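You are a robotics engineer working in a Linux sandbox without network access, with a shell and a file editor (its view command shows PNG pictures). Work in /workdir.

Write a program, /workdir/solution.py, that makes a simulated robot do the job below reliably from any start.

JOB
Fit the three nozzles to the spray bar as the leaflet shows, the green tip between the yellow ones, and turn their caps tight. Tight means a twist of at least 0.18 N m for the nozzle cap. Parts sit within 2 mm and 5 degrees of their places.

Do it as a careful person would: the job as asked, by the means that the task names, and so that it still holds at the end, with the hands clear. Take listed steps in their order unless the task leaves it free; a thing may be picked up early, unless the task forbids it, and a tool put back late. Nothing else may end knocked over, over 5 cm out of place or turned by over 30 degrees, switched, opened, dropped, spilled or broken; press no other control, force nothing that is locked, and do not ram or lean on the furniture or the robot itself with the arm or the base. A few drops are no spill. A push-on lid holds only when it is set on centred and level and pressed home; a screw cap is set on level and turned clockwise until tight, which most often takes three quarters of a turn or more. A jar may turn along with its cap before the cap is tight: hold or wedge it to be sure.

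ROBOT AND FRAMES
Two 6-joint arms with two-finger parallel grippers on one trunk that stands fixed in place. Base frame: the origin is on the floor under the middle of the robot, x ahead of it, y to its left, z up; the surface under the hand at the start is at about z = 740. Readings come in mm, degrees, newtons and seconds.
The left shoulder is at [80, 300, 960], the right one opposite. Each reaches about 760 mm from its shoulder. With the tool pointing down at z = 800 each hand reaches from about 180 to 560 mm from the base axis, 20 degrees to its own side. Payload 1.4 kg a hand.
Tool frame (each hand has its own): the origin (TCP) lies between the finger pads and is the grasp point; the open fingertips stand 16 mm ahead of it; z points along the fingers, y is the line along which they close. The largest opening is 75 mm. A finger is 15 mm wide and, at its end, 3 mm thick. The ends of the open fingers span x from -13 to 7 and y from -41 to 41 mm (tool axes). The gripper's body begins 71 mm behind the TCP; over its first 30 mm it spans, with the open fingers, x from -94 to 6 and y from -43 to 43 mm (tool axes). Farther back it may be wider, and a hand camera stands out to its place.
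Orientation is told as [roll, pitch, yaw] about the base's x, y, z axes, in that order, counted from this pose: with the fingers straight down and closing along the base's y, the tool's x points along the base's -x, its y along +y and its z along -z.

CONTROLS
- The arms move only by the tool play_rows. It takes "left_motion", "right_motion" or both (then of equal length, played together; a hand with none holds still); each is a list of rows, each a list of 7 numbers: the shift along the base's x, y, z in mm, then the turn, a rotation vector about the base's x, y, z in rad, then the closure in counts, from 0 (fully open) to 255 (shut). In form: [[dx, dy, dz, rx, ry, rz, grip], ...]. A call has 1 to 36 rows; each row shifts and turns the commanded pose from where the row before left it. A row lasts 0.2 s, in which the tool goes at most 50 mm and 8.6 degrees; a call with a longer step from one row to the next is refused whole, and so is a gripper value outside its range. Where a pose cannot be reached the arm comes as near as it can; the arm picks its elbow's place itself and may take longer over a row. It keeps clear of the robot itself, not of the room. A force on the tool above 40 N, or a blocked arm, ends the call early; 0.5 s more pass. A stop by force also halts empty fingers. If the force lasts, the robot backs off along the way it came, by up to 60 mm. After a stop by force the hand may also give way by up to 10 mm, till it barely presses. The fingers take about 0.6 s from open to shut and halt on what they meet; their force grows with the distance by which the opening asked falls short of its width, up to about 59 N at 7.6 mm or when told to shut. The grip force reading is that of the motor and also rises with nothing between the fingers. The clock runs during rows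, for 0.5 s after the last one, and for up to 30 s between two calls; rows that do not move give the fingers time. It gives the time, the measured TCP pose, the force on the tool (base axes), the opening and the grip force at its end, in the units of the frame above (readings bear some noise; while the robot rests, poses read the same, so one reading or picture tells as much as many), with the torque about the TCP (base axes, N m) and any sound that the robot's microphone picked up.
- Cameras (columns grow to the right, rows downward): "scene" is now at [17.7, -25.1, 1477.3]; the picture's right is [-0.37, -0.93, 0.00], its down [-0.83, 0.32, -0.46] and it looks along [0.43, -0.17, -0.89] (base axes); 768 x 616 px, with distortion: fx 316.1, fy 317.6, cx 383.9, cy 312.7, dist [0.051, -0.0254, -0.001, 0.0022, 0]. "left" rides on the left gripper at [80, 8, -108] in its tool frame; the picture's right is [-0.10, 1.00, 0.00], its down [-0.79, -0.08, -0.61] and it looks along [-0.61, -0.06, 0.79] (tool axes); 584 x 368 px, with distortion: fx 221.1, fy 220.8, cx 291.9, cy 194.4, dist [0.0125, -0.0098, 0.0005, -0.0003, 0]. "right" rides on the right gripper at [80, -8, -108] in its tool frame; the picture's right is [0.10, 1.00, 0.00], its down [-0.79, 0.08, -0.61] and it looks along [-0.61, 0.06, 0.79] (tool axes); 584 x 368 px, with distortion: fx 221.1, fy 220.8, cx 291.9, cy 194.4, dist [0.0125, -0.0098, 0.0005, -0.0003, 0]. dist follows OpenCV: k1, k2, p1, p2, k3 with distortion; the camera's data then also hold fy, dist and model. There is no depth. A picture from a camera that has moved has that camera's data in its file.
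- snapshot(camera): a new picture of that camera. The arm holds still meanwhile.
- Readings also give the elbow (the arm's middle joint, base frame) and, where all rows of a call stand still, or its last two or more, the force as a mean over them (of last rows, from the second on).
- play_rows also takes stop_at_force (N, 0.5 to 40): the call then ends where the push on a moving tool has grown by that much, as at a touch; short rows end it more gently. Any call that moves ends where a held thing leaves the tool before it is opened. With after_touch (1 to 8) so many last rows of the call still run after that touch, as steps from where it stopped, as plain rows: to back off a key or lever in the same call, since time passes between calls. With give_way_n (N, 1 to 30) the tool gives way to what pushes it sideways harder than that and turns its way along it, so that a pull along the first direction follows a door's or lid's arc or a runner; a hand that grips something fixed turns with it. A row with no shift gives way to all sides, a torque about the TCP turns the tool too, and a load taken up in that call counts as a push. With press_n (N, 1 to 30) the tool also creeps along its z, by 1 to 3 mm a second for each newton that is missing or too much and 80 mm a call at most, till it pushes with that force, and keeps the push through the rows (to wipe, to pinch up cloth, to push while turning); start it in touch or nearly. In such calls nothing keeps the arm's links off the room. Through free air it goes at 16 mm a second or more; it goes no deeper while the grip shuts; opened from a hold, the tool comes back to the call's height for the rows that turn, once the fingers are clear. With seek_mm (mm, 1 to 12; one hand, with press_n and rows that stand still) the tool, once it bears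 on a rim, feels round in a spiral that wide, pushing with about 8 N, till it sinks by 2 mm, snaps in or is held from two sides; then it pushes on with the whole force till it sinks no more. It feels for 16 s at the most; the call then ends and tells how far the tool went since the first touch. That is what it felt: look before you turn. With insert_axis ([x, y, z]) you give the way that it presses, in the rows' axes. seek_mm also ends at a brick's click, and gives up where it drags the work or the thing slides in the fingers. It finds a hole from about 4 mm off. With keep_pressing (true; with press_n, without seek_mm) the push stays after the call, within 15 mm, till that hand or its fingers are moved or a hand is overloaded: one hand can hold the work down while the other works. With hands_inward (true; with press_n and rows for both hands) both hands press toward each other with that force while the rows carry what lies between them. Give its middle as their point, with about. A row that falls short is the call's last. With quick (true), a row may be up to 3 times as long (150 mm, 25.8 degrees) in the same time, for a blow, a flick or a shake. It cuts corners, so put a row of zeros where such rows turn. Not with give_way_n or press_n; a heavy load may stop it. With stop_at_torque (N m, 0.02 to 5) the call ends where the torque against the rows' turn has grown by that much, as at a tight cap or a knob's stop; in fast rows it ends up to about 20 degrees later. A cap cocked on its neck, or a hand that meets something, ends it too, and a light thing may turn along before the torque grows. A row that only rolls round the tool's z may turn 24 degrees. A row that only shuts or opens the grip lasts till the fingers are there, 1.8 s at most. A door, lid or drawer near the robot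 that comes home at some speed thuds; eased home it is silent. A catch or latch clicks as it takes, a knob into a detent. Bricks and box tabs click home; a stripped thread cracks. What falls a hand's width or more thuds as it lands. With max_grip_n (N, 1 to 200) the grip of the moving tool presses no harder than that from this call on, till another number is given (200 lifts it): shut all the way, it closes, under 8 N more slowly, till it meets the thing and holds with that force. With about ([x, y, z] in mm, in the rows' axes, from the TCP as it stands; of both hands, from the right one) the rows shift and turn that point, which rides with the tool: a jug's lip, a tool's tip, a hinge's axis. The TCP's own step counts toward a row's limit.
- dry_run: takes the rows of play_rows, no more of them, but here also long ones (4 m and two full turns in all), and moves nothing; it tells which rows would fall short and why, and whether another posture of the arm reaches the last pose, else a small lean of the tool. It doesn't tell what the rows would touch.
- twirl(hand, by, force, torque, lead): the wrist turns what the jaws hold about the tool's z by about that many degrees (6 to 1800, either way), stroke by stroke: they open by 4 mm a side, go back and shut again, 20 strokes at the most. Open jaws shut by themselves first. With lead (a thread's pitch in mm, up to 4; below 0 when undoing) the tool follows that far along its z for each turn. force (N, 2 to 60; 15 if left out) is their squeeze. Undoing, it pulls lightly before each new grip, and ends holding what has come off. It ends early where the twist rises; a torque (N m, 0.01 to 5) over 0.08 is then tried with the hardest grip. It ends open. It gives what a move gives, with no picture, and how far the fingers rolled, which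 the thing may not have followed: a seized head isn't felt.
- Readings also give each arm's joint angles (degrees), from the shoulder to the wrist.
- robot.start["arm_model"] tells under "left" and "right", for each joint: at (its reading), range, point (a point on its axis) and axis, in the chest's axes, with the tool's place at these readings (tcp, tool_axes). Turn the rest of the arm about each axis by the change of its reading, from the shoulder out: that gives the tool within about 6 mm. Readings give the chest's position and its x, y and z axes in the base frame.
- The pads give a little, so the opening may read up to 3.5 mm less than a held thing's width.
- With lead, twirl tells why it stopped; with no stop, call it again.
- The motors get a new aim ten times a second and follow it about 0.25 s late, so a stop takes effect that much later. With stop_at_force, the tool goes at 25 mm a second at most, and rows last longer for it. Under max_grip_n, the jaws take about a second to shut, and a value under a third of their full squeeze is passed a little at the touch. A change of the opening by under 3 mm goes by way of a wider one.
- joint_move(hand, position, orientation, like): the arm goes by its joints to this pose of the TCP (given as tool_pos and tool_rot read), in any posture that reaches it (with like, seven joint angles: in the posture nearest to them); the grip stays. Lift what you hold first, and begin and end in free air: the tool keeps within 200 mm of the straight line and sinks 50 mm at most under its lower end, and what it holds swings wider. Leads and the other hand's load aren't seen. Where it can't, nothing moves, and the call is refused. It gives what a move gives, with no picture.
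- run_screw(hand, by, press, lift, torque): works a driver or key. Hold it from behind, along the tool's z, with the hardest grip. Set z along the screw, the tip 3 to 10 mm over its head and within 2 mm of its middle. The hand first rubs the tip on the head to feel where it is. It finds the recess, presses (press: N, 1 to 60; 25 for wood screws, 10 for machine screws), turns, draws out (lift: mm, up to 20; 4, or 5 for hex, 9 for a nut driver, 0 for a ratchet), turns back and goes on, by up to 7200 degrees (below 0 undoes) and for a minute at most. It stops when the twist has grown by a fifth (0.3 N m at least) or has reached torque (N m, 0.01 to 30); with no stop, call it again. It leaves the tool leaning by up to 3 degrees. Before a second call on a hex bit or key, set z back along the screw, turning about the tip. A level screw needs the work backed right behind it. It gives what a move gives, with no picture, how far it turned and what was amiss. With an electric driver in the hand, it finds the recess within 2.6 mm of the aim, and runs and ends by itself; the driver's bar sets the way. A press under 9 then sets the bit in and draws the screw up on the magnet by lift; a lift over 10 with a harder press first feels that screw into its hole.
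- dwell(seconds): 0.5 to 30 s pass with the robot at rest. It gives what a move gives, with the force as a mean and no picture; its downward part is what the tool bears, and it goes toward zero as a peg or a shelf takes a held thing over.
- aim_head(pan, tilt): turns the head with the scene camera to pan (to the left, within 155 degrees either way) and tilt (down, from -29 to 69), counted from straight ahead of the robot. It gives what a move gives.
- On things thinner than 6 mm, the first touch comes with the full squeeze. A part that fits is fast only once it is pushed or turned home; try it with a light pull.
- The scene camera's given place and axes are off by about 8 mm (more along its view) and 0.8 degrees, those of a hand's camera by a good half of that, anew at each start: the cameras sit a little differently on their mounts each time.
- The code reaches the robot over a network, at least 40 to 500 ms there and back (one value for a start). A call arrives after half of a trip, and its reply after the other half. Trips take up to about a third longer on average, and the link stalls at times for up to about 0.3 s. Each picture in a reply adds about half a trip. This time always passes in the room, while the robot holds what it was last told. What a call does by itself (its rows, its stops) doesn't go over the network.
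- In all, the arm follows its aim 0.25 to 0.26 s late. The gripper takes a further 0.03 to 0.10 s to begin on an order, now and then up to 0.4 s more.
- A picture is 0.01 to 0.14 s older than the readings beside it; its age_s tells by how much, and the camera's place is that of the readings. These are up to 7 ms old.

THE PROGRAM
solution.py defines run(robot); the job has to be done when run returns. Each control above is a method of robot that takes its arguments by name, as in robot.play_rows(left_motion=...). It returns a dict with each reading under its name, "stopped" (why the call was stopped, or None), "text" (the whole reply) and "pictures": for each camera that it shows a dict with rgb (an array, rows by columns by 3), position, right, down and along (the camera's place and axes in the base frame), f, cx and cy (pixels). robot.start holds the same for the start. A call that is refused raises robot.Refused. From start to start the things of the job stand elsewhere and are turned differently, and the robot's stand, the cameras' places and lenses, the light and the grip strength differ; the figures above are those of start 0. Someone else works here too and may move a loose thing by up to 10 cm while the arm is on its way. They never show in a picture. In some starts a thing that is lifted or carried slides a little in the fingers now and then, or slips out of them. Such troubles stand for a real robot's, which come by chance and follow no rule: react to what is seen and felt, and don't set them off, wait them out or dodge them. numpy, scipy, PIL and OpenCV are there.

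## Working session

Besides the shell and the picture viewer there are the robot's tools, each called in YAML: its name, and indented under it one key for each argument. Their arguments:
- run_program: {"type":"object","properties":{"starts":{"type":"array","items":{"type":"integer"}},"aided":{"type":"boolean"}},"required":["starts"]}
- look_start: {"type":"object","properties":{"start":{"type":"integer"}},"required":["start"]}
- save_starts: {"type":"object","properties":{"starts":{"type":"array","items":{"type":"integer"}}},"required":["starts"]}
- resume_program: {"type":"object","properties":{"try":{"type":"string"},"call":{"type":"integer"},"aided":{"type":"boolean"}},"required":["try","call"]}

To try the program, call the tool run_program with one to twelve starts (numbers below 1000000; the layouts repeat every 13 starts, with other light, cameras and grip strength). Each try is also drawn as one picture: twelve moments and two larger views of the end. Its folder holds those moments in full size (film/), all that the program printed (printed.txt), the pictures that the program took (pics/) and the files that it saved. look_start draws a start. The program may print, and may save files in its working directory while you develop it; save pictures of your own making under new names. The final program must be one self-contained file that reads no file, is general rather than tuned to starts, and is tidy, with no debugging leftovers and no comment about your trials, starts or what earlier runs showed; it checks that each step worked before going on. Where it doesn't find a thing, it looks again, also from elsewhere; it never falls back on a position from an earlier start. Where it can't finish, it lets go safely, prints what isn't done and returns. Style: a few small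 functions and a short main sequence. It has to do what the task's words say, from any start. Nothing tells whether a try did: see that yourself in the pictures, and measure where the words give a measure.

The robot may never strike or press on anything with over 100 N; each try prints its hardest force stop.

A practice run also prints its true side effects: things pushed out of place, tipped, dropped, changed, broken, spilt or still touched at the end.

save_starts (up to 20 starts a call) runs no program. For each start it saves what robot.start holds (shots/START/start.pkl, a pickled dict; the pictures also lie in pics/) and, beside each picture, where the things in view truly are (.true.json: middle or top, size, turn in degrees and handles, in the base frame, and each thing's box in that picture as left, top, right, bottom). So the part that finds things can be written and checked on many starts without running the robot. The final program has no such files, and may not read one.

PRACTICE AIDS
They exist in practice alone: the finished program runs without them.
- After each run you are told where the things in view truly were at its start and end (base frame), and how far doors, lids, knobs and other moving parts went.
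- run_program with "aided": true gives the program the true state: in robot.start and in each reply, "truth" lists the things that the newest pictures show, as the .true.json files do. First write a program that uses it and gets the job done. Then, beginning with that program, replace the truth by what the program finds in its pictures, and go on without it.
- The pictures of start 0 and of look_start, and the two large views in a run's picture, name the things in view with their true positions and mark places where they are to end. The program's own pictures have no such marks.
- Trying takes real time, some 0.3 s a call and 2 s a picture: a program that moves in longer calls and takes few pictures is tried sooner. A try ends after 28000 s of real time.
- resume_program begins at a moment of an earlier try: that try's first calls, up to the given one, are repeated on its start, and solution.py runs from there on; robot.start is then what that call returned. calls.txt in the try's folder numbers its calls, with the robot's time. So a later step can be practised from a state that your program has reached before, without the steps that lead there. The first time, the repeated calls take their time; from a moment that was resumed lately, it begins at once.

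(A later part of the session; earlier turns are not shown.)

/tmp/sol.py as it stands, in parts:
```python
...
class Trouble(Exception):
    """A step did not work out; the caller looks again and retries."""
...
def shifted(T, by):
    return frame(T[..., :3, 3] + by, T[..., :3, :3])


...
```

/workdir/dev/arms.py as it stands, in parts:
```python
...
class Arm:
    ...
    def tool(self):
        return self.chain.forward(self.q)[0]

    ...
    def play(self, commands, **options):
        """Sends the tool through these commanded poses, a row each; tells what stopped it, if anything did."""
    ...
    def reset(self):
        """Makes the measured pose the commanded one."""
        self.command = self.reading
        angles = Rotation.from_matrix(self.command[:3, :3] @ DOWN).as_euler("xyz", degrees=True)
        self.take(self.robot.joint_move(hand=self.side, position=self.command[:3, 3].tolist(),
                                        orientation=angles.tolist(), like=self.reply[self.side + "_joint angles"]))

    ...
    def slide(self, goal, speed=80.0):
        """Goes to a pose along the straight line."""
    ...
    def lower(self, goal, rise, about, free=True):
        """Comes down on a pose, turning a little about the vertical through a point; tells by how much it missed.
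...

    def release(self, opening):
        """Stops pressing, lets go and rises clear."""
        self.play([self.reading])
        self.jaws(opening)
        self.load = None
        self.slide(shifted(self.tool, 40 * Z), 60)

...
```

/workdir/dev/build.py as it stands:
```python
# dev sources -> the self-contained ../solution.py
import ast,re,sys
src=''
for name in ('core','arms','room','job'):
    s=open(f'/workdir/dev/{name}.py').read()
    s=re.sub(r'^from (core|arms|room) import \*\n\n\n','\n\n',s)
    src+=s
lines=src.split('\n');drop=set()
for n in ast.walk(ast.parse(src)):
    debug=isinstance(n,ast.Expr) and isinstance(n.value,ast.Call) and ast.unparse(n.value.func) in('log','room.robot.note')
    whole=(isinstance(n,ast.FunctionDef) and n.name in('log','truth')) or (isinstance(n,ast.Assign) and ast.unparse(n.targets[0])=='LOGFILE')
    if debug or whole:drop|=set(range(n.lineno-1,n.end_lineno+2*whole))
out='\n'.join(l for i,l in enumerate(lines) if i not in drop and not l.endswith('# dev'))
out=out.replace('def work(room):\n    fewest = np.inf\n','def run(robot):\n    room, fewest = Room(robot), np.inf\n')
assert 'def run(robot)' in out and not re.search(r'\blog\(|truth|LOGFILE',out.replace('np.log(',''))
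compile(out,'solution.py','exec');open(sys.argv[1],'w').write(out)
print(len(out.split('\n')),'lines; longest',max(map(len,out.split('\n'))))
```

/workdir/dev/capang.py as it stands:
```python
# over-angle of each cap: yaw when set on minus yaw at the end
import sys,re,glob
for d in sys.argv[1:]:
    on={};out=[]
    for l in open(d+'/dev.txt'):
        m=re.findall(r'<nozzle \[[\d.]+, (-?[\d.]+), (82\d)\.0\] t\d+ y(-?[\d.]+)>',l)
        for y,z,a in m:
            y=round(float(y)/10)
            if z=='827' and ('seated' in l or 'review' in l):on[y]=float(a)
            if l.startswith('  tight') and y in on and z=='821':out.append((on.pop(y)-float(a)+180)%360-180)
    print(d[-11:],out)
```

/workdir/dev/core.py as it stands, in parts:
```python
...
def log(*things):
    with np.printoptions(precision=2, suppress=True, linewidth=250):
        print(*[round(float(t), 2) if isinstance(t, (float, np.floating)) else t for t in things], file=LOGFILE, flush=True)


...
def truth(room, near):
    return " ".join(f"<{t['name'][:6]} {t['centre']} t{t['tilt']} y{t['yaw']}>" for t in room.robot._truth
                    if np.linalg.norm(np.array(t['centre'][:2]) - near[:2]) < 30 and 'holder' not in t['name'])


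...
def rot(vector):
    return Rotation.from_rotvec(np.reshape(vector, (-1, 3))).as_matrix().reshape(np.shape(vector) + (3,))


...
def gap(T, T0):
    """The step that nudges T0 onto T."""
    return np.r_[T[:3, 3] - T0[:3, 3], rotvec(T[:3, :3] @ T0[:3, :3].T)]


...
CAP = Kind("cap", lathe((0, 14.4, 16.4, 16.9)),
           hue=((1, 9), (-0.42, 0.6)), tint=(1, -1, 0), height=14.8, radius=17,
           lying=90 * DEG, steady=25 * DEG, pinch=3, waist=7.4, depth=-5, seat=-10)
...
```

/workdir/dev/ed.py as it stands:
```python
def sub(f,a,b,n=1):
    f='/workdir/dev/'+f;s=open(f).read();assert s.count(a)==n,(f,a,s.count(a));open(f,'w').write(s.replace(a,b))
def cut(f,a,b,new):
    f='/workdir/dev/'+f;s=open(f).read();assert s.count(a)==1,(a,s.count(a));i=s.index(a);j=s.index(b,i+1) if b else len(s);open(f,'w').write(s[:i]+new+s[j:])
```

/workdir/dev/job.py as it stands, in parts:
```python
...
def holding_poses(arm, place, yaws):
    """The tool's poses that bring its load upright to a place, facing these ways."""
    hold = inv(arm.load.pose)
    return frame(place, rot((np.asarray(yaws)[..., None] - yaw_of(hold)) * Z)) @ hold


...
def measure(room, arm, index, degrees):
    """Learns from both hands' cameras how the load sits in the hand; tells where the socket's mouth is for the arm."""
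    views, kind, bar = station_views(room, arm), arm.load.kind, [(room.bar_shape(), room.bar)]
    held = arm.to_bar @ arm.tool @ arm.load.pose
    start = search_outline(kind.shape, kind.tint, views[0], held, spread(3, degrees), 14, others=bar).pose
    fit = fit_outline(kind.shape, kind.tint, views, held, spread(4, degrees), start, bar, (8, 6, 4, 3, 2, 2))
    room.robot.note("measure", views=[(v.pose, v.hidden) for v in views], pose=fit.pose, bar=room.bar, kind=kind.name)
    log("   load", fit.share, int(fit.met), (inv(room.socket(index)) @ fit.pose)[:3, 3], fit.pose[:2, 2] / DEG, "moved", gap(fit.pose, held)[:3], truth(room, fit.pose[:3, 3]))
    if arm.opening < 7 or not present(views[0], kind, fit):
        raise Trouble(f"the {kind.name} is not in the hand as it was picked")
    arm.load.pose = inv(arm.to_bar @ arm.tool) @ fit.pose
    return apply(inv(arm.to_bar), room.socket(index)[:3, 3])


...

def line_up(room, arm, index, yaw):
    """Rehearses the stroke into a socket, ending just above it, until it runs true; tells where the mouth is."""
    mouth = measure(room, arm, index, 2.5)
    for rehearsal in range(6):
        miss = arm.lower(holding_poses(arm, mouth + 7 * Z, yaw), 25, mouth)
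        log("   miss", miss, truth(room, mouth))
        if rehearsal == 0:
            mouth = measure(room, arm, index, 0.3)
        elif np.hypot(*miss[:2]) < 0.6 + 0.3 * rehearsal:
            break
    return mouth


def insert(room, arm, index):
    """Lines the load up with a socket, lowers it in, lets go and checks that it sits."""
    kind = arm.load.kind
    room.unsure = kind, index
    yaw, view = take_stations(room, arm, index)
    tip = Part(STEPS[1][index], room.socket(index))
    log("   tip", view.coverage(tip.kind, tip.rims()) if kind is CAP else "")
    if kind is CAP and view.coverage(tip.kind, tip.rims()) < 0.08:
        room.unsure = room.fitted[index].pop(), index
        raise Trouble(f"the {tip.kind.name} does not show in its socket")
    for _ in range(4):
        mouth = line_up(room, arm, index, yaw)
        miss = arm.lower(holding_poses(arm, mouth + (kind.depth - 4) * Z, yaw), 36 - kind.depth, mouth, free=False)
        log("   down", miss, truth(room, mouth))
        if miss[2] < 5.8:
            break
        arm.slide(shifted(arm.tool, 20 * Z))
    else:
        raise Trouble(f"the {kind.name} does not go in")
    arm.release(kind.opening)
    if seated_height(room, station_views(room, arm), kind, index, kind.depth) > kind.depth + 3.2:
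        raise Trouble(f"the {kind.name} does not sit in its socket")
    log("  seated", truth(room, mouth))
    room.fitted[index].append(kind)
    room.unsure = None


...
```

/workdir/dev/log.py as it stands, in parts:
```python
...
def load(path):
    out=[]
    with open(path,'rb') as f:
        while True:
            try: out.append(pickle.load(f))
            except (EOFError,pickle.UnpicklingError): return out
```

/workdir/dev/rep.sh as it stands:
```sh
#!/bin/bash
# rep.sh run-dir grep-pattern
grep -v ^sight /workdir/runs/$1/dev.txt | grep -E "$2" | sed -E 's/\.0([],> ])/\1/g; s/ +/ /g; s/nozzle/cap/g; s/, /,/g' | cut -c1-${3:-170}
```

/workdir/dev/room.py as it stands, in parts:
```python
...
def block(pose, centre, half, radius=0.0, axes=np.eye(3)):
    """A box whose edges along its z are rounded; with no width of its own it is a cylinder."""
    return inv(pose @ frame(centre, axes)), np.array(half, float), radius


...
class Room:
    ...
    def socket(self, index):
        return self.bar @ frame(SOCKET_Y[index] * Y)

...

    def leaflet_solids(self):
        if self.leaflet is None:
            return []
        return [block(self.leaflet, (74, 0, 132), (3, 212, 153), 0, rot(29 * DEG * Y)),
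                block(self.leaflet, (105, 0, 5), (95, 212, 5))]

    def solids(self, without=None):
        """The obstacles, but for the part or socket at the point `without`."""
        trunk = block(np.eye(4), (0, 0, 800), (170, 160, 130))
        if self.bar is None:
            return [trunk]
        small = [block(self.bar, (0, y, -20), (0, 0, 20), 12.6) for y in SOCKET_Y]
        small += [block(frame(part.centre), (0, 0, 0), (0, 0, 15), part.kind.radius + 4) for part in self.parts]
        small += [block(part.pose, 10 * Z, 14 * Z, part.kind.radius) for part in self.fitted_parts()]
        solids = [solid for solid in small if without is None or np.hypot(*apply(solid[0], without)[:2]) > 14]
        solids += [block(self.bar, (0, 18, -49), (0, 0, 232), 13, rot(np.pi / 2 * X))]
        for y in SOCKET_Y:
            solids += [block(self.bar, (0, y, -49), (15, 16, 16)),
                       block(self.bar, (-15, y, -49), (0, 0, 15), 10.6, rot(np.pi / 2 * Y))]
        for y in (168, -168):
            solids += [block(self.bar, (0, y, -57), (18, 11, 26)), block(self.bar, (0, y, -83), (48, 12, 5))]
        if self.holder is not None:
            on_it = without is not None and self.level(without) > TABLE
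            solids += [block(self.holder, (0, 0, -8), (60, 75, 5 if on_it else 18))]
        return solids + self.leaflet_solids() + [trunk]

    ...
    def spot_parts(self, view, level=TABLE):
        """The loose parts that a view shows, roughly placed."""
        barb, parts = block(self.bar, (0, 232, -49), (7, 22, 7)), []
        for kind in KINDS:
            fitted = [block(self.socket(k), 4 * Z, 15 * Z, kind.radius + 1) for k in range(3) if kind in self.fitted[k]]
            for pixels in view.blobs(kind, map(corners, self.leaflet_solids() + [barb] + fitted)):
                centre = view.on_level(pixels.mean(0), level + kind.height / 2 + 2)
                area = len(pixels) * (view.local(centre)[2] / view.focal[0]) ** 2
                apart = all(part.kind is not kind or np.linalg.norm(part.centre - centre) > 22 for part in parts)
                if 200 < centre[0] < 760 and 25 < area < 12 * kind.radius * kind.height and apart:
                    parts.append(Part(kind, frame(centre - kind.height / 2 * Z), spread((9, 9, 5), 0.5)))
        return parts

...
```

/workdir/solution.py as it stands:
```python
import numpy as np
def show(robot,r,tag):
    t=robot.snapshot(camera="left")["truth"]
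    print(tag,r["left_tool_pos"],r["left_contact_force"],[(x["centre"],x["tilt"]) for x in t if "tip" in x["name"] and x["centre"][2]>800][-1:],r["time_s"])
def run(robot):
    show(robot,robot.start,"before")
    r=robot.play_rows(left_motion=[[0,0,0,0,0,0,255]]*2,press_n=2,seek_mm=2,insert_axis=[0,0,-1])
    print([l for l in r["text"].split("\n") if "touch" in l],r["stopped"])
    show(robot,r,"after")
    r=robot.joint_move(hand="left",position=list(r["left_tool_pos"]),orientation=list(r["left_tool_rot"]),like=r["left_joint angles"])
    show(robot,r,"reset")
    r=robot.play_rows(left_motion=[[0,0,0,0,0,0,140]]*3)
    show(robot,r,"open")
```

```bash
cd /workdir/dev; for f in core arms room job; do cp $f.py ${f}_v4.txt; done
cat > e.py <<'EOF'
from ed import *
sub('room.py','''        solids += [block(self.bar, (0, 18, -49), (0, 0, 232), 13, rot(np.pi / 2 * X))]
''','''        solids += [block(self.bar, (0, 0, -49), (0, 0, 214), 13, rot(np.pi / 2 * X)), self.barb()]
''')
sub('room.py','''    def leaflet_solids(self):
''','''    def barb(self):
        """The hose connector at the bar's left end."""
        return block(self.bar, (0, 232, -49), (0, 0, 21), 7.5, rot(np.pi / 2 * X))

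    def leaflet_solids(self):
''')
sub('room.py','''        barb, parts = block(self.bar, (0, 232, -49), (7, 22, 7)), []
''','''        parts = []
''')
sub('room.py','self.leaflet_solids() + [barb] + fitted','self.leaflet_solids() + [self.barb()] + fitted')
sub('arms.py','''    def release(self, opening):
''','''    def seek(self):
        """With the load bearing on a rim, feels round for the hole."""
        self.play([self.command] * 2, press_n=2, seek_mm=2, insert_axis=[0, 0, -1])
        self.reset()

    def release(self, opening):
''')
sub('job.py','''def line_up(room, arm, index, yaw):
''','''def line_up(room, arm, index, yaw, degrees):
''')
sub('job.py','''    mouth = measure(room, arm, index, 2.5)
''','''    mouth = measure(room, arm, index, degrees)
''')
sub('job.py','''    """Learns from both hands' cameras how the load sits in the hand; tells where the socket's mouth is for the arm."""
''','''    """Learns from both hands' cameras how the load sits in the hand, where it may lean by some degrees.

    Tells where the socket's mouth is for the arm.
    """
''')
cut('job.py','''    for _ in range(4):
        mouth = line_up''','''    arm.release(kind.opening)
    if seated''','''    push_in(room, arm, index, yaw)
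''')
sub('job.py','''def insert(room, arm, index):
''','''def push_in(room, arm, index, yaw):
    """Lowers the load into a socket; if it keeps landing on the rim, the hand feels its way in."""
    kind = arm.load.kind
    for retry in range(4):
        mouth = line_up(room, arm, index, yaw, 0.3 if retry else 2.5 if kind is CAP else 1.2)
        goal = holding_poses(arm, mouth + (kind.depth - 4) * Z, yaw)
        miss = arm.lower(goal, 36 - kind.depth, mouth, free=False)
        log("   down", miss, truth(room, mouth))
        if retry and miss[2] > 5.8:
            arm.seek()
            log("   sought", gap(arm.tool, goal)[:3], truth(room, mouth))
        if arm.tool[2, 3] - goal[2, 3] < 5.8:
            return
        arm.slide(shifted(arm.tool, 20 * Z))
    raise Trouble(f"the {kind.name} does not go in")


def insert(room, arm, index):
''')
sub('job.py','''    log("  seated", truth(room, mouth))
''','''    log("  seated", truth(room, room.socket(index)[:3, 3]))
''')
EOF
python3 e.py; sed -n '/^def push_in/,/^def review/p' job.py; cp wrapper.txt ../solution.py; python3 -c "import job"; cat log.py; cat tplan.py
```

```text
def push_in(room, arm, index, yaw):
    """Lowers the load into a socket; if it keeps landing on the rim, the hand feels its way in."""
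    kind = arm.load.kind
    for retry in range(4):
        mouth = line_up(room, arm, index, yaw, 0.3 if retry else 2.5 if kind is CAP else 1.2)
        goal = holding_poses(arm, mouth + (kind.depth - 4) * Z, yaw)
        miss = arm.lower(goal, 36 - kind.depth, mouth, free=False)
        log("   down", miss, truth(room, mouth))
        if retry and miss[2] > 5.8:
            arm.seek()
            log("   sought", gap(arm.tool, goal)[:3], truth(room, mouth))
        if arm.tool[2, 3] - goal[2, 3] < 5.8:
            return
        arm.slide(shifted(arm.tool, 20 * Z))
    raise Trouble(f"the {kind.name} does not go in")


def insert(room, arm, index):
    """Lines the load up with a socket, lowers it in, lets go and checks that it sits."""
    kind = arm.load.kind
    room.unsure = kind, index
    yaw, view = take_stations(room, arm, index)
    tip = Part(STEPS[1][index], room.socket(index))
    log("   tip", view.coverage(tip.kind, tip.rims()) if kind is CAP else "")
    if kind is CAP and view.coverage(tip.kind, tip.rims()) < 0.08:
        room.unsure = room.fitted[index].pop(), index
        raise Trouble(f"the {tip.kind.name} does not show in its socket")
    push_in(room, arm, index, yaw)
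    arm.release(kind.opening)
    if seated_height(room, station_views(room, arm), kind, index, kind.depth) > kind.depth + 3.2:
        raise Trouble(f"the {kind.name} does not sit in its socket")
    log("  seated", truth(room, room.socket(index)[:3, 3]))
    room.fitted[index].append(kind)
    room.unsure = None


def review(room):
import time,pickle, numpy as np
class Logged:
    """records every call with its arguments and reply"""
    def __init__(s,robot):
        s._r=robot;s.start=robot.start;s.Refused=robot.Refused;s._f=open('log.pkl','wb');s._n=0;s._two=[];s._truth=[]
        pickle.dump(('start',{},dict(robot.start)),s._f)
    def note(s,tag,**kw):
        pickle.dump(('note',dict(tag=tag,**kw),{}),s._f);s._f.flush()
    def __getattr__(s,name):
        f=getattr(s._r,name)
        def call(**kw):
            r=f(**kw);s._n+=1;r['wall']=time.time()
            if name=='snapshot':s._two=(s._two+[r.get('truth') or []])[-2:];s._truth=list({str(t['centre']):t for T in s._two for t in T}.values())
            elif r.get('truth'):s._truth=r['truth'];s._two=[]
            pickle.dump((name,kw,dict(r,n=s._n)),s._f);s._f.flush()
            return r
        return call
def load(path):
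    out=[]
    with open(path,'rb') as f:
        while True:
            try: out.append(pickle.load(f))
            except (EOFError,pickle.UnpicklingError): return out
# offline: plans for every layout, from the true places
from job import *
import core,job,pickle,json,glob,time,sys
from log import load
core.LOGFILE=sys.stdout
KN={'blue strainer':STRAINER,'yellow nozzle tip':YELLOW,'green nozzle tip':GREEN,'nozzle cap':CAP}
job.log=lambda *a:None
def world(st):
    L=load(f'../runs/007_start{st}/log.pkl') if st<25 else load(f"../runs/019_start{st}/log.pkl")
    r=[r for n,k,r in L if n=='snapshot' and k['camera']=='scene'][0]
    class R:
        start=L[0][2]
        def aim_head(**k):pass
        def snapshot(**k):return r
    room=Room(R);room.park=lambda *a:None;room.survey()
    room.bar=frame((540,round(room.bar[1,3]/50)*50,SOCKET_TOP));room.survey();room.parts=[]
    for a in room.arms:a.reading=a.home()
    for t in r['truth']:
        if t['name'] in KN:
            k=KN[t['name']];Rm=rot(t['yaw']*DEG*Z)@rot(t['tilt']*DEG*Y)
            room.parts.append(Part(k,frame(np.array(t['centre'])-k.height/2*Rm[:,2],Rm)))
    return room
if __name__=='__main__':
  for st in map(int,sys.argv[1:]):
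    room=world(st);out=[];t0=time.time()
    for step in STEPS:
        for n in range(12):
            empty=[k for k in range(3) if step[k] not in room.fitted[k]]
            if not empty:break
            kind=step[empty[0]];part,index=list(zip(sorted([p for p in room.parts if p.kind is kind],key=lambda p:-p.centre[1]),[k for k in empty if step[k] is kind]))[0]
            try:
                viewpoints(room,part.centre);part.shy=3*np.sign(part.centre[0]-540)*X*room.by_bar(part.centre)
                arm,yaw,tilt,fitter=plan(room,part,index)
                G=grasp_poses(part,yaw,tilt);c=room.rate(arm,shifted(G,np.arange(0,40,4)[:,None]*part.way_out(yaw)),opening=part.opening,without=part.centre)[1].min()
                arm.load=Part(kind,inv(G)@squared(part,yaw).pose);arm.opening=2*kind.radius;room.parts.remove(part);txt=f"{kind.name[:2]}{arm.side[0].upper()}{yaw/DEG:.0f}/{tilt/DEG:.0f}"+(f"c{c:.0f}" if c<6 else '')
                if fitter:
                    spot,R,cost=placings(room,arm,fitter,arm.load.pose[None,:3,2],kind);k=cost.argmin()
                    P=frame(spot[k]-R[k]@PAD,R[k])@arm.load.pose;lean=np.arccos(min(P[2,2],1))
                    if lean<kind.steady:P=frame(P[:3,3])
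                    room.parts.append(Part(kind,P).on_level(TABLE));txt+=f">({spot[k][0]:.0f},{spot[k][1]:.0f},{lean/DEG:.0f})"
                else:
                    room.travel=lambda *a,**k:None;room.look=lambda *a,**k:type("V",(),dict(placed=True));room.other(arm).jaws=lambda *a:None;rec=[];job.log=lambda *a:rec.append(a)
                    y=take_stations(room,arm,index)[0];room.fitted[index].append(kind);txt+=f"={index}:{rec[-1][1]:.1f}";job.log=lambda *a:None
                arm.load=None;out.append(txt)
            except Trouble as e:out.append(f'!!{e}');room.fitted[index].append(kind);room.arms[0].load=room.arms[1].load=None
    print(st%13,int(room.bar[1,3]),' '.join(out),'|',[(a.side[0],round(t/DEG),round(s/DEG)) for a,t,f,s in (widest_sweep(room,k) for k in range(3))],round(time.time()-t0))
```

run_program:
  starts: [113,114,115,116,117,118,119,120,121,122,123,124]
  aided: true

```text
start 113: the program ran to its end; ended at 1210 s after 633 calls; force stops 0; side effects: none; picture: runs/028_start113/film.png
truly, at the start (base frame, mm): blue strainer middle [471.0, 191.0, 753.0], turned -128.0 degrees; yellow nozzle tip middle [527.0, 338.0, 757.0], turned -118.0 degrees; blue strainer middle [492.0, 74.0, 753.0], turned -143.0 degrees; green nozzle tip middle [450.0, 455.0, 749.0], turned -125.0 degrees; blue strainer middle [433.0, 225.0, 753.0], turned -175.0 degrees; yellow nozzle tip middle [504.0, 293.0, 757.0], turned -118.0 degrees; nozzle cap middle [362.0, -269.0, 748.0], turned -112.0 degrees; nozzle cap middle [560.0, -416.0, 748.0], turned 70.0 degrees; nozzle cap middle [496.0, -239.0, 748.0], turned 177.0 degrees; nozzle parts holder middle [555.0, 323.0, 749.0], turned -118.0 degrees
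truly, at the end (base frame, mm): yellow nozzle tip middle [540.0, 110.0, 829.0], turned -137.0 degrees; green nozzle tip middle [540.0, 0.0, 829.0], turned -170.0 degrees; yellow nozzle tip middle [539.0, -110.0, 829.0], turned -157.0 degrees; nozzle cap middle [540.0, 0.0, 821.0], turned -114.0 degrees; nozzle cap middle [540.0, -110.0, 821.0], turned 86.0 degrees; nozzle cap middle [540.0, 110.0, 821.0], turned -164.0 degrees; nozzle parts holder middle [555.0, 323.0, 749.0], turned -118.0 degrees
All three nozzles are fitted and tight.

start 114: the program ran to its end; ended at 1215 s after 673 calls; force stops 0; side effects: none; picture: runs/028_start114/film.png
truly, at the start (base frame, mm): blue strainer middle [437.0, 244.0, 753.0], turned 50.0 degrees; yellow nozzle tip middle [493.0, 358.0, 757.0], turned -92.0 degrees; blue strainer middle [468.0, 72.0, 753.0], turned 12.0 degrees; green nozzle tip middle [519.0, 463.0, 747.0], turned -36.0 degrees; blue strainer middle [501.0, 130.0, 753.0], turned 17.0 degrees; yellow nozzle tip middle [375.0, 170.0, 749.0], turned 60.0 degrees; nozzle cap middle [417.0, -171.0, 748.0], turned 51.0 degrees; nozzle cap middle [465.0, -353.0, 748.0], turned 67.0 degrees; nozzle cap middle [637.0, -306.0, 748.0], turned 26.0 degrees; nozzle parts holder middle [525.0, 357.0, 749.0], turned -92.0 degrees
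truly, at the end (base frame, mm): yellow nozzle tip middle [540.0, 110.0, 829.0], turned -122.0 degrees; green nozzle tip middle [540.0, 0.0, 829.0], turned -57.0 degrees; yellow nozzle tip middle [540.0, -110.0, 829.0], turned 31.0 degrees; nozzle cap middle [540.0, 110.0, 821.0], turned 57.0 degrees; nozzle cap middle [540.0, -110.0, 821.0], turned 73.0 degrees; nozzle cap middle [540.0, 0.0, 821.0], turned 29.0 degrees; nozzle parts holder middle [525.0, 357.0, 749.0], turned -92.0 degrees
All three nozzles are fitted and tight.

start 115: the program ran to its end; ended at 1267 s after 704 calls; force stops 0; side effects: none; picture: runs/028_start115/film.png
truly, at the start (base frame, mm): blue strainer middle [501.0, 44.0, 753.0], turned -38.0 degrees; yellow nozzle tip middle [534.0, 424.0, 757.0], turned -105.0 degrees; blue strainer middle [436.0, 89.0, 753.0], turned 71.0 degrees; green nozzle tip middle [544.0, 529.0, 747.0], turned -6.0 degrees; blue strainer middle [607.0, 161.0, 753.0], turned 46.0 degrees; yellow nozzle tip middle [505.0, 358.0, 757.0], turned -81.0 degrees; nozzle cap middle [481.0, -109.0, 748.0], turned -104.0 degrees; nozzle cap middle [497.0, -249.0, 748.0], turned -119.0 degrees; nozzle cap middle [629.0, -211.0, 748.0], turned 176.0 degrees; nozzle parts holder middle [565.0, 416.0, 749.0], turned -105.0 degrees
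truly, at the end (base frame, mm): yellow nozzle tip middle [540.0, 209.0, 829.0], turned -129.0 degrees; green nozzle tip middle [540.0, 100.0, 829.0], turned -143.0 degrees; yellow nozzle tip middle [540.0, -10.0, 829.0], turned -118.0 degrees; nozzle cap middle [540.0, 210.0, 821.0], turned -85.0 degrees; nozzle cap middle [540.0, -10.0, 821.0], turned -120.0 degrees; nozzle cap middle [540.0, 100.0, 821.0], turned -171.0 degrees; nozzle parts holder middle [564.0, 416.0, 749.0], turned -105.0 degrees
All three nozzles are fitted and tight.

start 116: the program ran to its end; ended at 1350 s after 761 calls; force stops 0; side effects: none; picture: runs/028_start116/film.png
truly, at the start (base frame, mm): blue strainer middle [486.0, -12.0, 753.0], turned -108.0 degrees; yellow nozzle tip middle [405.0, 252.0, 757.0], turned -62.0 degrees; blue strainer middle [628.0, 187.0, 753.0], turned 12.0 degrees; green nozzle tip middle [382.0, 296.0, 757.0], turned -62.0 degrees; blue strainer middle [433.0, -159.0, 753.0], turned 124.0 degrees; yellow nozzle tip middle [468.0, 37.0, 749.0], turned -102.0 degrees; nozzle cap middle [472.0, -384.0, 748.0], turned -106.0 degrees; nozzle cap middle [341.0, -353.0, 748.0], turned 68.0 degrees; nozzle cap middle [673.0, -377.0, 748.0], turned -79.0 degrees; nozzle parts holder middle [433.0, 267.0, 749.0], turned -62.0 degrees
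truly, at the end (base frame, mm): yellow nozzle tip middle [540.0, 10.0, 829.0], turned -85.0 degrees; green nozzle tip middle [540.0, -100.0, 829.0], turned -101.0 degrees; yellow nozzle tip middle [540.0, -210.0, 829.0], turned -134.0 degrees; nozzle cap middle [540.0, -210.0, 821.0], turned -110.0 degrees; nozzle cap middle [540.0, 10.0, 821.0], turned 88.0 degrees; nozzle cap middle [540.0, -100.0, 821.0], turned -72.0 degrees; nozzle parts holder middle [433.0, 267.0, 749.0], turned -62.0 degrees
Setback: the blue strainer is no longer where it was
Setback: the fingers do not get to the blue strainer
All three nozzles are fitted and tight.

start 117: the program ran to its end; ended at 1426 s after 741 calls; force stops 0; side effects: none; picture: runs/028_start117/film.png
truly, at the start (base frame, mm): blue strainer middle [463.0, -225.0, 753.0], turned 108.0 degrees; yellow nozzle tip middle [541.0, 189.0, 757.0], turned -117.0 degrees; blue strainer middle [420.0, 83.0, 753.0], turned -30.0 degrees; green nozzle tip middle [564.0, 233.0, 757.0], turned -117.0 degrees; blue strainer middle [508.0, -155.0, 753.0], turned 126.0 degrees; yellow nozzle tip middle [492.0, 7.0, 749.0], turned 126.0 degrees; nozzle cap middle [428.0, -500.0, 748.0], turned 152.0 degrees; nozzle cap middle [443.0, -436.0, 748.0], turned -113.0 degrees; nozzle cap middle [619.0, -462.0, 748.0], turned -97.0 degrees; nozzle parts holder middle [570.0, 174.0, 749.0], turned -117.0 degrees
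truly, at the end (base frame, mm): green nozzle tip middle [540.0, -200.0, 829.0], turned -144.0 degrees; yellow nozzle tip middle [540.0, -310.0, 829.0], turned 87.0 degrees; nozzle cap middle [540.0, -310.0, 821.0], turned 157.0 degrees; nozzle cap middle [540.0, -200.0, 821.0], turned -100.0 degrees; nozzle cap middle [540.0, -90.0, 821.0], turned -74.0 degrees
Setback: the left arm does not reach
Setback: the cap is no longer where it was
All three nozzles are fitted and tight.

start 118: the program ran to its end; ended at 1421 s after 750 calls; force stops 0; side effects: none; picture: runs/028_start118/film.png
truly, at the start (base frame, mm): blue strainer middle [689.0, 301.0, 753.0], turned 129.0 degrees; yellow nozzle tip middle [461.0, 157.0, 747.0], turned -179.0 degrees; blue strainer middle [380.0, 144.0, 753.0], turned 99.0 degrees; green nozzle tip middle [458.0, 305.0, 757.0], turned -92.0 degrees; blue strainer middle [359.0, -10.0, 753.0], turned -107.0 degrees; yellow nozzle tip middle [492.0, 136.0, 749.0], turned -103.0 degrees; nozzle cap middle [371.0, -334.0, 748.0], turned -83.0 degrees; nozzle cap middle [511.0, -586.0, 748.0], turned 126.0 degrees; nozzle cap middle [458.0, -293.0, 748.0], turned 6.0 degrees; nozzle parts holder middle [488.0, 254.0, 749.0], turned -92.0 degrees
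truly, at the end (base frame, mm): yellow nozzle tip middle [540.0, 10.0, 829.0], turned -160.0 degrees; green nozzle tip middle [540.0, -100.0, 829.0], turned -132.0 degrees; yellow nozzle tip middle [540.0, -211.0, 829.0], turned -136.0 degrees; nozzle cap middle [540.0, -100.0, 821.0], turned -81.0 degrees; nozzle cap middle [540.0, -210.0, 821.0], turned 137.0 degrees; nozzle cap middle [540.0, 10.0, 821.0], turned 14.0 degrees; nozzle parts holder middle [487.0, 254.0, 749.0], turned -92.0 degrees
Setback: the yellow tip is no longer where it was
Setback: the yellow tip is no longer where it was
All three nozzles are fitted and tight.

start 119: the program ran to its end; ended at 1312 s after 719 calls; force stops 0; side effects: none; picture: runs/028_start119/film.png
truly, at the start (base frame, mm): blue strainer middle [480.0, 185.0, 753.0], turned -137.0 degrees; yellow nozzle tip middle [581.0, 294.0, 757.0], turned -62.0 degrees; blue strainer middle [663.0, 396.0, 747.0], turned 124.0 degrees; green nozzle tip middle [396.0, 308.0, 749.0], turned 110.0 degrees; blue strainer middle [443.0, 138.0, 753.0], turned 169.0 degrees; yellow nozzle tip middle [604.0, 250.0, 757.0], turned -62.0 degrees; nozzle cap middle [384.0, -278.0, 748.0], turned -95.0 degrees; nozzle cap middle [442.0, -409.0, 748.0], turned -5.0 degrees; nozzle cap middle [470.0, -251.0, 748.0], turned -108.0 degrees
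truly, at the end (base frame, mm): yellow nozzle tip middle [540.0, 60.0, 829.0], turned -86.0 degrees; green nozzle tip middle [540.0, -50.0, 829.0], turned 71.0 degrees; yellow nozzle tip middle [540.0, -160.0, 829.0], turned -109.0 degrees; nozzle cap middle [540.0, -50.0, 821.0], turned -95.0 degrees; nozzle cap middle [540.0, -160.0, 821.0], turned -1.0 degrees; nozzle cap middle [540.0, 60.0, 821.0], turned -101.0 degrees; nozzle parts holder middle [608.0, 309.0, 749.0], turned -62.0 degrees
All three nozzles are fitted and tight.

start 120: the program ran to its end; ended at 1316 s after 688 calls; force stops 0; side effects: none; picture: runs/028_start120/film.png
truly, at the start (base frame, mm): blue strainer middle [491.0, -55.0, 753.0], turned 43.0 degrees; yellow nozzle tip middle [562.0, 206.0, 757.0], turned -93.0 degrees; blue strainer middle [686.0, 26.0, 753.0], turned -42.0 degrees; green nozzle tip middle [379.0, 170.0, 749.0], turned -147.0 degrees; blue strainer middle [474.0, -132.0, 753.0], turned -155.0 degrees; yellow nozzle tip middle [493.0, -15.0, 749.0], turned -91.0 degrees; nozzle cap middle [397.0, -440.0, 748.0], turned -97.0 degrees; nozzle cap middle [609.0, -596.0, 748.0], turned -124.0 degrees; nozzle cap middle [458.0, -362.0, 748.0], turned 81.0 degrees; nozzle parts holder middle [594.0, 204.0, 749.0], turned -93.0 degrees; spray bar leaflet middle [710.0, -286.0, 873.0], turned -82.0 degrees
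truly, at the end (base frame, mm): yellow nozzle tip middle [540.0, -40.0, 829.0], turned -115.0 degrees; green nozzle tip middle [540.0, -150.0, 829.0], turned 175.0 degrees; yellow nozzle tip middle [540.0, -260.0, 829.0], turned -109.0 degrees; nozzle cap middle [540.0, -150.0, 821.0], turned -86.0 degrees; nozzle cap middle [540.0, -260.0, 821.0], turned -113.0 degrees; nozzle cap middle [540.0, -40.0, 821.0], turned 91.0 degrees
Setback: the blue strainer is no longer where it was
All three nozzles are fitted and tight.

start 121: the program ran to its end; ended at 1283 s after 654 calls; force stops 0; side effects: none; picture: runs/028_start121/film.png
truly, at the start (base frame, mm): blue strainer middle [627.0, 8.0, 753.0], turned 45.0 degrees; yellow nozzle tip middle [353.0, 98.0, 757.0], turned -155.0 degrees; blue strainer middle [512.0, 285.0, 753.0], turned -42.0 degrees; green nozzle tip middle [414.0, 331.0, 749.0], turned -85.0 degrees; blue strainer middle [580.0, -37.0, 753.0], turned -22.0 degrees; yellow nozzle tip middle [360.0, 45.0, 757.0], turned -10.0 degrees; nozzle cap middle [429.0, -427.0, 748.0], turned 22.0 degrees; nozzle cap middle [369.0, -491.0, 748.0], turned 12.0 degrees; nozzle cap middle [532.0, -402.0, 748.0], turned -95.0 degrees; nozzle parts holder middle [372.0, 124.0, 749.0], turned -74.0 degrees
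truly, at the end (base frame, mm): yellow nozzle tip middle [540.0, 9.0, 829.0], turned -159.0 degrees; green nozzle tip middle [540.0, -100.0, 829.0], turned -124.0 degrees; yellow nozzle tip middle [540.0, -210.0, 829.0], turned -49.0 degrees; nozzle cap middle [540.0, -100.0, 821.0], turned 43.0 degrees; nozzle cap middle [540.0, -210.0, 821.0], turned 24.0 degrees; nozzle cap middle [540.0, 10.0, 821.0], turned -72.0 degrees
Setback: the yellow tip is no longer where it was
All three nozzles are fitted and tight.

start 122: the program ran to its end; ended at 1283 s after 708 calls; force stops 0; side effects: none; picture: runs/028_start122/film.png
truly, at the start (base frame, mm): blue strainer middle [507.0, 160.0, 759.0], turned -177.0 degrees; yellow nozzle tip middle [362.0, 246.0, 757.0], turned -87.0 degrees; blue strainer middle [400.0, 111.0, 753.0], turned 164.0 degrees; green nozzle tip middle [363.0, 444.0, 749.0], turned 89.0 degrees; blue strainer middle [506.0, 47.0, 753.0], turned -171.0 degrees; yellow nozzle tip middle [349.0, 186.0, 759.0], turned 60.0 degrees; nozzle cap middle [377.0, -248.0, 748.0], turned -15.0 degrees; nozzle cap middle [385.0, -381.0, 748.0], turned 27.0 degrees; nozzle cap middle [452.0, -195.0, 748.0], turned 18.0 degrees; nozzle parts holder middle [394.0, 248.0, 749.0], turned -87.0 degrees; spray bar leaflet middle [715.0, -102.0, 873.0], turned -84.0 degrees
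truly, at the end (base frame, mm): yellow nozzle tip middle [540.0, 109.0, 829.0], turned -102.0 degrees; green nozzle tip middle [540.0, 0.0, 829.0], turned 34.0 degrees; yellow nozzle tip middle [540.0, -110.0, 829.0], turned 12.0 degrees; nozzle cap middle [540.0, 0.0, 821.0], turned -15.0 degrees; nozzle cap middle [540.0, -110.0, 821.0], turned 32.0 degrees; nozzle cap middle [540.0, 110.0, 821.0], turned 25.0 degrees; nozzle parts holder middle [394.0, 248.0, 749.0], turned -87.0 degrees
Setback: the cap is no longer where it was
All three nozzles are fitted and tight.

start 123: the program ran to its end; ended at 1381 s after 656 calls; force stops 0; side effects: none; picture: runs/028_start123/film.png
truly, at the start (base frame, mm): blue strainer middle [502.0, -27.0, 753.0], turned -96.0 degrees; yellow nozzle tip middle [536.0, 252.0, 757.0], turned -99.0 degrees; blue strainer middle [453.0, -155.0, 753.0], turned -83.0 degrees; green nozzle tip middle [382.0, 313.0, 749.0], turned 74.0 degrees; blue strainer middle [454.0, 277.0, 753.0], turned 95.0 degrees; yellow nozzle tip middle [331.0, 74.0, 749.0], turned -35.0 degrees; nozzle cap middle [369.0, -235.0, 748.0], turned -18.0 degrees; nozzle cap middle [631.0, -482.0, 748.0], turned 8.0 degrees; nozzle cap middle [623.0, -256.0, 748.0], turned -31.0 degrees; nozzle parts holder middle [568.0, 247.0, 749.0], turned -99.0 degrees
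truly, at the end (base frame, mm): yellow nozzle tip middle [540.0, 10.0, 829.0], turned -122.0 degrees; green nozzle tip middle [540.0, -100.0, 829.0], turned 35.0 degrees; yellow nozzle tip middle [540.0, -210.0, 829.0], turned -81.0 degrees; nozzle cap middle [540.0, 10.0, 821.0], turned -14.0 degrees; nozzle cap middle [540.0, -210.0, 821.0], turned 9.0 degrees; nozzle cap middle [540.0, -100.0, 821.0], turned -59.0 degrees
All three nozzles are fitted and tight.

start 124: the program ran to its end; ended at 1296 s after 668 calls; force stops 0; side effects: none; picture: runs/028_start124/film.png
truly, at the start (base frame, mm): blue strainer middle [383.0, 17.0, 753.0], turned 43.0 degrees; yellow nozzle tip middle [535.0, 341.0, 757.0], turned -108.0 degrees; blue strainer middle [311.0, 232.0, 753.0], turned 171.0 degrees; green nozzle tip middle [340.0, 363.0, 749.0], turned -122.0 degrees; blue strainer middle [480.0, -111.0, 753.0], turned -86.0 degrees; yellow nozzle tip middle [520.0, 294.0, 757.0], turned -108.0 degrees; nozzle cap middle [471.0, -285.0, 748.0], turned -101.0 degrees; nozzle cap middle [558.0, -468.0, 748.0], turned -99.0 degrees; nozzle cap middle [436.0, -378.0, 748.0], turned -116.0 degrees; nozzle parts holder middle [566.0, 331.0, 749.0], turned -108.0 degrees
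truly, at the end (base frame, mm): yellow nozzle tip middle [540.0, 59.0, 829.0], turned -124.0 degrees; green nozzle tip middle [540.0, -50.0, 829.0], turned -166.0 degrees; yellow nozzle tip middle [540.0, -160.0, 829.0], turned -155.0 degrees; nozzle cap middle [540.0, 60.0, 821.0], turned -90.0 degrees; nozzle cap middle [540.0, -160.0, 821.0], turned -94.0 degrees; nozzle cap middle [540.0, -50.0, 821.0], turned -90.0 degrees; nozzle parts holder middle [565.0, 331.0, 749.0], turned -108.0 degrees
Setback: the blue strainer is no longer where it was
All three nozzles are fitted and tight.
```

```bash
cd /workdir/dev; python3 capang.py ../runs/028_*; grep -h -B1 "sought" ../runs/028_*/dev.txt | cut -c1-200; python3 t12.py 2>/dev/null | head -0; ./rep.sh 028_start116 "TROUBLE|plan|pick|==" | head -60; ./rep.sh 028_start117 "TROUBLE|plan|seated|tight " | head -60; ls ../runs/028_start117
```

```text
28_start113 [26.0, 24.0, 21.0]
28_start114 [24.0, 28.0, 26.0]
28_start115 [27.0, 25.0, 24.0]
28_start116 [18.0, 23.0, 27.0]
28_start117 [25.0, 23.0, 25.0]
28_start118 [23.0, 29.0, 27.0]
28_start119 [23.0, 23.0, 26.0]
28_start120 [28.0, 26.0, 26.0]
28_start121 [23.0, 25.0, 26.0]
28_start122 [24.0, 23.0, 22.0]
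28_start123 [24.0, 28.0, 22.0]
28_start124 [26.0, 20.0, 26.0]
   down [ 1.32 -0.66  7.64] <yellow [541.0, -110.0, 830.0] t2 y32.0> <nozzle [541.0, -110.0, 831.0] t2 y99.0>
   sought [ 0.44 -2.11  4.94] <yellow [540.0, -110.0, 829.0] t0 y32.0> <nozzle [540.0, -110.0, 827.0] t0 y99.0>
--
   down [0.48 0.91 7.58] <blue s [540.0, -210.0, 806.0] t0 y-142.0> <yellow [541.0, -210.0, 833.0] t0 y-133.0>
   sought [0.05 0.81 4.9 ] <blue s [540.0, -210.0, 806.0] t0 y-141.0> <yellow [541.0, -210.0, 829.0] t1 y-135.0>
--
   down [ 1.68 -1.38  6.97] <blue s [540.0, 110.0, 806.0] t0 y155.0> <yellow [541.0, 109.0, 833.0] t0 y-101.0>
   sought [ 1.43 -0.64  4.33] <blue s [540.0, 110.0, 806.0] t0 y154.0> <yellow [541.0, 110.0, 829.0] t1 y-103.0>
== advance call 50 wall 109 cpu 15
TROUBLE the blue strainer is no longer where it was
== recover call 57 wall 125 cpu 17
== review call 59 wall 127 cpu 17
== advance call 68 wall 149 cpu 19
plan blue strainer [550.3 165.34 745.08] -> 0 16.9 left -263.61 -10 False
 pick 15 [ 0.87 -0.49 -32.21] [0. 0. 0.] 5.75
 pick 0 [ 0.33 -1.51 -14.62] [-1.1 -0.37 -0.28] 6.8
 pick 0 [ 1.62 1.45 -5.51] [-0.22 -0.84 2.72] 6.57
 pick 0 [ 1.2 0.28 -5.61] [ 0.1 -1.3 5.72] 6.39
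 pick 0 [-0.06 0.08 -5.81] [ 0.11 -1.49 8. ] 6.23
 pick 0 [-1.32 1.36 -6.03] [ 0.83 -1.36 8. ] 6.21
TROUBLE the fingers do not get to the blue strainer
== recover call 97 wall 205 cpu 25
== advance call 100 wall 208 cpu 25
plan blue strainer [543.41 166.05 746.03] -> 0 15.15 left -77.49 45 False
 pick 15 [ 0.86 1.65 -32.95] [0. 0. 0.] 13.32
 pick 0 [ -1.08 1.57 -12.67] [-1.35 -0.7 -1.15] 6.87
 pick 0 [-0.77 0.56 -1.25] [-1.85 -0.84 -0.09] 6.93
== advance call 125 wall 264 cpu 32
plan blue strainer [335.87 395.47 746.84] -> 0 6.47 left 15.61 -30 False
 pick 15 [ -1.24 1.76 -31.15] [0. 0. 0.] 40.13
 pick 0 [ -1.87 -1.35 -13.53] [ 1.41 0.36 -0.37] 18.36
 pick 0 [ 2.88 -0.7 -1.65] [-0.57 0.29 1.3 ] 6.61
 pick 0 [ 1.62 -0.22 -1.78] [-1.99 0.28 2.73] 6.03
 pick 0 [-0.18 0.88 -1.29] [-2.01 -0.13 3.69] 5.76
== advance call 156 wall 318 cpu 39
plan blue strainer [431.28 95.88 753.91] -> 0 1.32 left -22.5 35 True
 pick 15 [ 1.64 -1.88 -28.45] [0. 0. 0.] 52.88
 pick 0 [ -0.98 2.02 -14.96] [ 0.5 -0.29 0.19] 35.23
 pick 0 [1.35 0.32 0.8 ] [-0.65 -0.27 -0.36] 22.12
== insert call 176 wall 364 cpu 46
== advance call 197 wall 397 cpu 48
plan blue strainer [486.58 -11.58 752.02] -> 1 1.21 right 30 40 True
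 pick 15 [ 22.26 4.93 -24.02] [0. 0. 0.] 50.62
 pick 0 [ 10.47 1.88 -12.83] [-0.77 -2.08 -1.52] 27.17
 pick 0 [-0.26 -1.11 1.39] [-1.47 -1.31 -2.07] 19.65
== insert call 219 wall 440 cpu 55
== advance call 238 wall 472 cpu 56
plan blue strainer [ 431.14 -158.27 752.55] -> 2 1.24 right 22.5 40 True
 pick 15 [ 1.2 -0.53 -29.52] [0. 0. 0.] 66.77
 pick 0 [ 1.57 1.8 -13.5 ] [-1.43 -0.47 -0.97] 35.99
 pick 0 [ 0.12 0.1 -0.16] [-1.75 -0.33 -0.75] 22.72
== insert call 260 wall 515 cpu 62
== advance call 281 wall 550 cpu 63
plan yellow tip [405.55 253.36 757.93] -> 0 1.3 left -7.5 40 True
 pick 15 [ -3.49 -0.39 -26.58] [0. 0. 0.] 39.56
 pick 0 [ 2.32 1.45 -14.81] [-1.06 0.07 -1.2 ] 17.96
 pick 0 [ 0.76 0.28 -0.39] [-1.43 -0.11 -0.69] 9.41
== insert call 303 wall 591 cpu 69
== advance call 324 wall 627 cpu 71
plan green tip [381.84 297.85 757.52] -> 1 1.4 left 0 45 True
 pick 15 [ -2.05 -0.66 -28.14] [0. 0. 0.] 54.7
 pick 0 [ 1.32 1.14 -13.52] [-0.6 0.13 -1.34] 24.83
 pick 0 [0.24 0.85 0.31] [-0.69 -0.58 -1.25] 11.48
== insert call 346 wall 670 cpu 75
== advance call 378 wall 721 cpu 78
plan yellow tip [467.58 37.35 748.62] -> 2 1.21 right 37.5 40 True
 pick 15 [ -1.19 4.73 -26.66] [0. 0. 0.] 29.18
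 pick 0 [ -0.61 -0.66 -14.2 ] [-0.58 0.13 -0.26] 27.53
plan blue strainer [412.62 82.39 753.04] -> 0 1.19 right 45 40 True
 seated <blue s [540,-90,806] t0 y-51>
plan blue strainer [ 502.23 -157.74 753.87] -> 1 1.46 right 7.5 45 True
 seated <blue s [540,-200,806] t0 y136>
plan blue strainer [ 455.46 -226.77 752.32] -> 2 1.21 right 7.5 40 True
 seated <blue s [540,-311,806] t0 y107>
plan yellow tip [532.83 185.86 758.31] -> 0 1.32 left -15 40 True
 seated <yellow [540,-90,829] t0 y-139>
plan green tip [555.57 230.13 757.49] -> 1 3.33 left -7.5 55 True
TROUBLE the left arm does not reach
plan green tip [470.87 396.86 749.52] -> 1 4.34 left 7.5 20 False
plan green tip [424.65 -98.2 752.03] -> 1 1.42 right 30 45 True
 seated <green [540,-200,829] t0 y-142>
plan yellow tip [486.06 3.61 750.44] -> 2 1.26 right 37.5 40 True
 seated <yellow [540,-310,829] t0 y88>
plan cap [ 432.5 -439.67 746.23] -> 0 1.45 right -22.5 40 True
TROUBLE the cap is no longer where it was
plan cap [ 610.31 -468.48 748.66] -> 0 1.39 right -15 35 True
 seated <yellow [540,-90,829] t0 y-138> <cap [540,-90,827] t0 y-49>
plan cap [ 471.73 -500.35 746.84] -> 1 1.51 right -22.5 25 True
 seated <green [540,-200,829] t0 y-142> <cap [540,-200,827] t0 y-77>
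plan cap [ 417.93 -504.5 747.32] -> 2 1.28 right -30 40 True
 seated <yellow [540,-310,829] t0 y88> <cap [540,-310,827] t0 y-178>
 tight <yellow [540,-90,829] t0 y-140> <cap [540,-90,821] t0 y-74>
 tight <green [540,-200,829] t0 y-144> <cap [540,-200,821] t0 y-100>
 tight <yellow [540,-310,829] t0 y87> <cap [540,-310,821] t0 y157>
calls.txt
ck111_insert.pkl
ck130_advance.pkl
ck152_insert.pkl
ck171_advance.pkl
ck193_insert.pkl
ck212_advance.pkl
ck237_insert.pkl
ck260_recover.pkl
ck272_review.pkl
ck281_advance.pkl
ck306_advance.pkl
ck326_insert.pkl
ck345_advance.pkl
ck369_insert.pkl
ck388_advance.pkl
ck402_recover.pkl
ck406_advance.pkl
ck429_insert.pkl
ck461_advance.pkl
ck486_insert.pkl
ck505_advance.pkl
ck50_advance.pkl
ck527_insert.pkl
ck546_tighten.pkl
ck613_tighten.pkl
ck676_tighten.pkl
ck70_insert.pkl
ck89_advance.pkl
dev.txt
film
film.png
log.pkl
pics
printed.txt
solution.py
```

```bash
cd /workdir/dev; python3 build.py ../solution.py; cd ..; awk 'length>120{print FILENAME": "FNR": "length}' solution.py; python3 -m pyflakes solution.py 2>&1 | head; python3 - <<'EOF'
import ast,re,collections
src=open('/workdir/solution.py').read()
t=ast.parse(src)
# names defined but never used
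names=collections.Counter(re.findall(r'[A-Za-z_]\w*',src))
for n in ast.walk(t):
    if isinstance(n,(ast.FunctionDef,ast.ClassDef)) and names[n.name]<2:print('unused def',n.name)
    if isinstance(n,ast.FunctionDef):
        st=collections.Counter();ld=set()
        for m in ast.walk(n):
            if isinstance(m,ast.Name):
                if isinstance(m.ctx,ast.Store):st[m.id]+=1
                else:ld.add(m.id)
            if isinstance(m,ast.arg):st[m.arg]+=1
        u=[k for k in st if k not in ld and k not in('_','self')]
        if u:print(n.name,'unused',u)
        L=n.end_lineno-n.lineno+1
        if L>25:print('long',n.name,L)
for n in t.body:
    if isinstance(n,ast.Assign):
        for m in ast.walk(n.targets[0]):
            if isinstance(m,ast.Name) and names[m.id]<2:print('unused const',m.id)
print(re.findall(r'\n\n\n\n+',src).__len__(),'triple blanks')
EOF
grep -n "self.adjust\|_, k\|_, " solution.py
```

```text
1622 lines; longest 121
solution.py: 586: 121
python3.13: No module named pyflakes
unused def tilt_of
long fit_outline 31
long pick 30
long tighten 34
unused def run
unused def jacobian
long travel 27
0 triple blanks
397:        _, uv, normal = seen_outline(view, shape, pose, others)
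408:    fits = [fit_outline(shape, tint, [view], prior, cov, start, others, (8, 6, 4, 3, 2, 2)) for _, start in guesses]
908:        red, _, bright = np.moveaxis(view.colours(), -1, 0)
909:        _, pipe = find_slab(view, (red > 0.12) & (bright < 0.1), SOCKET_TOP - 49, (24, 430), SLANTS, 750)
944:        red, _, bright = np.moveaxis(view.colours(), -1, 0)
1016:                    self.adjust(sightings, seen_from_head)
1322:    _, k, watches = min(options, key=lambda option: option[0])
```

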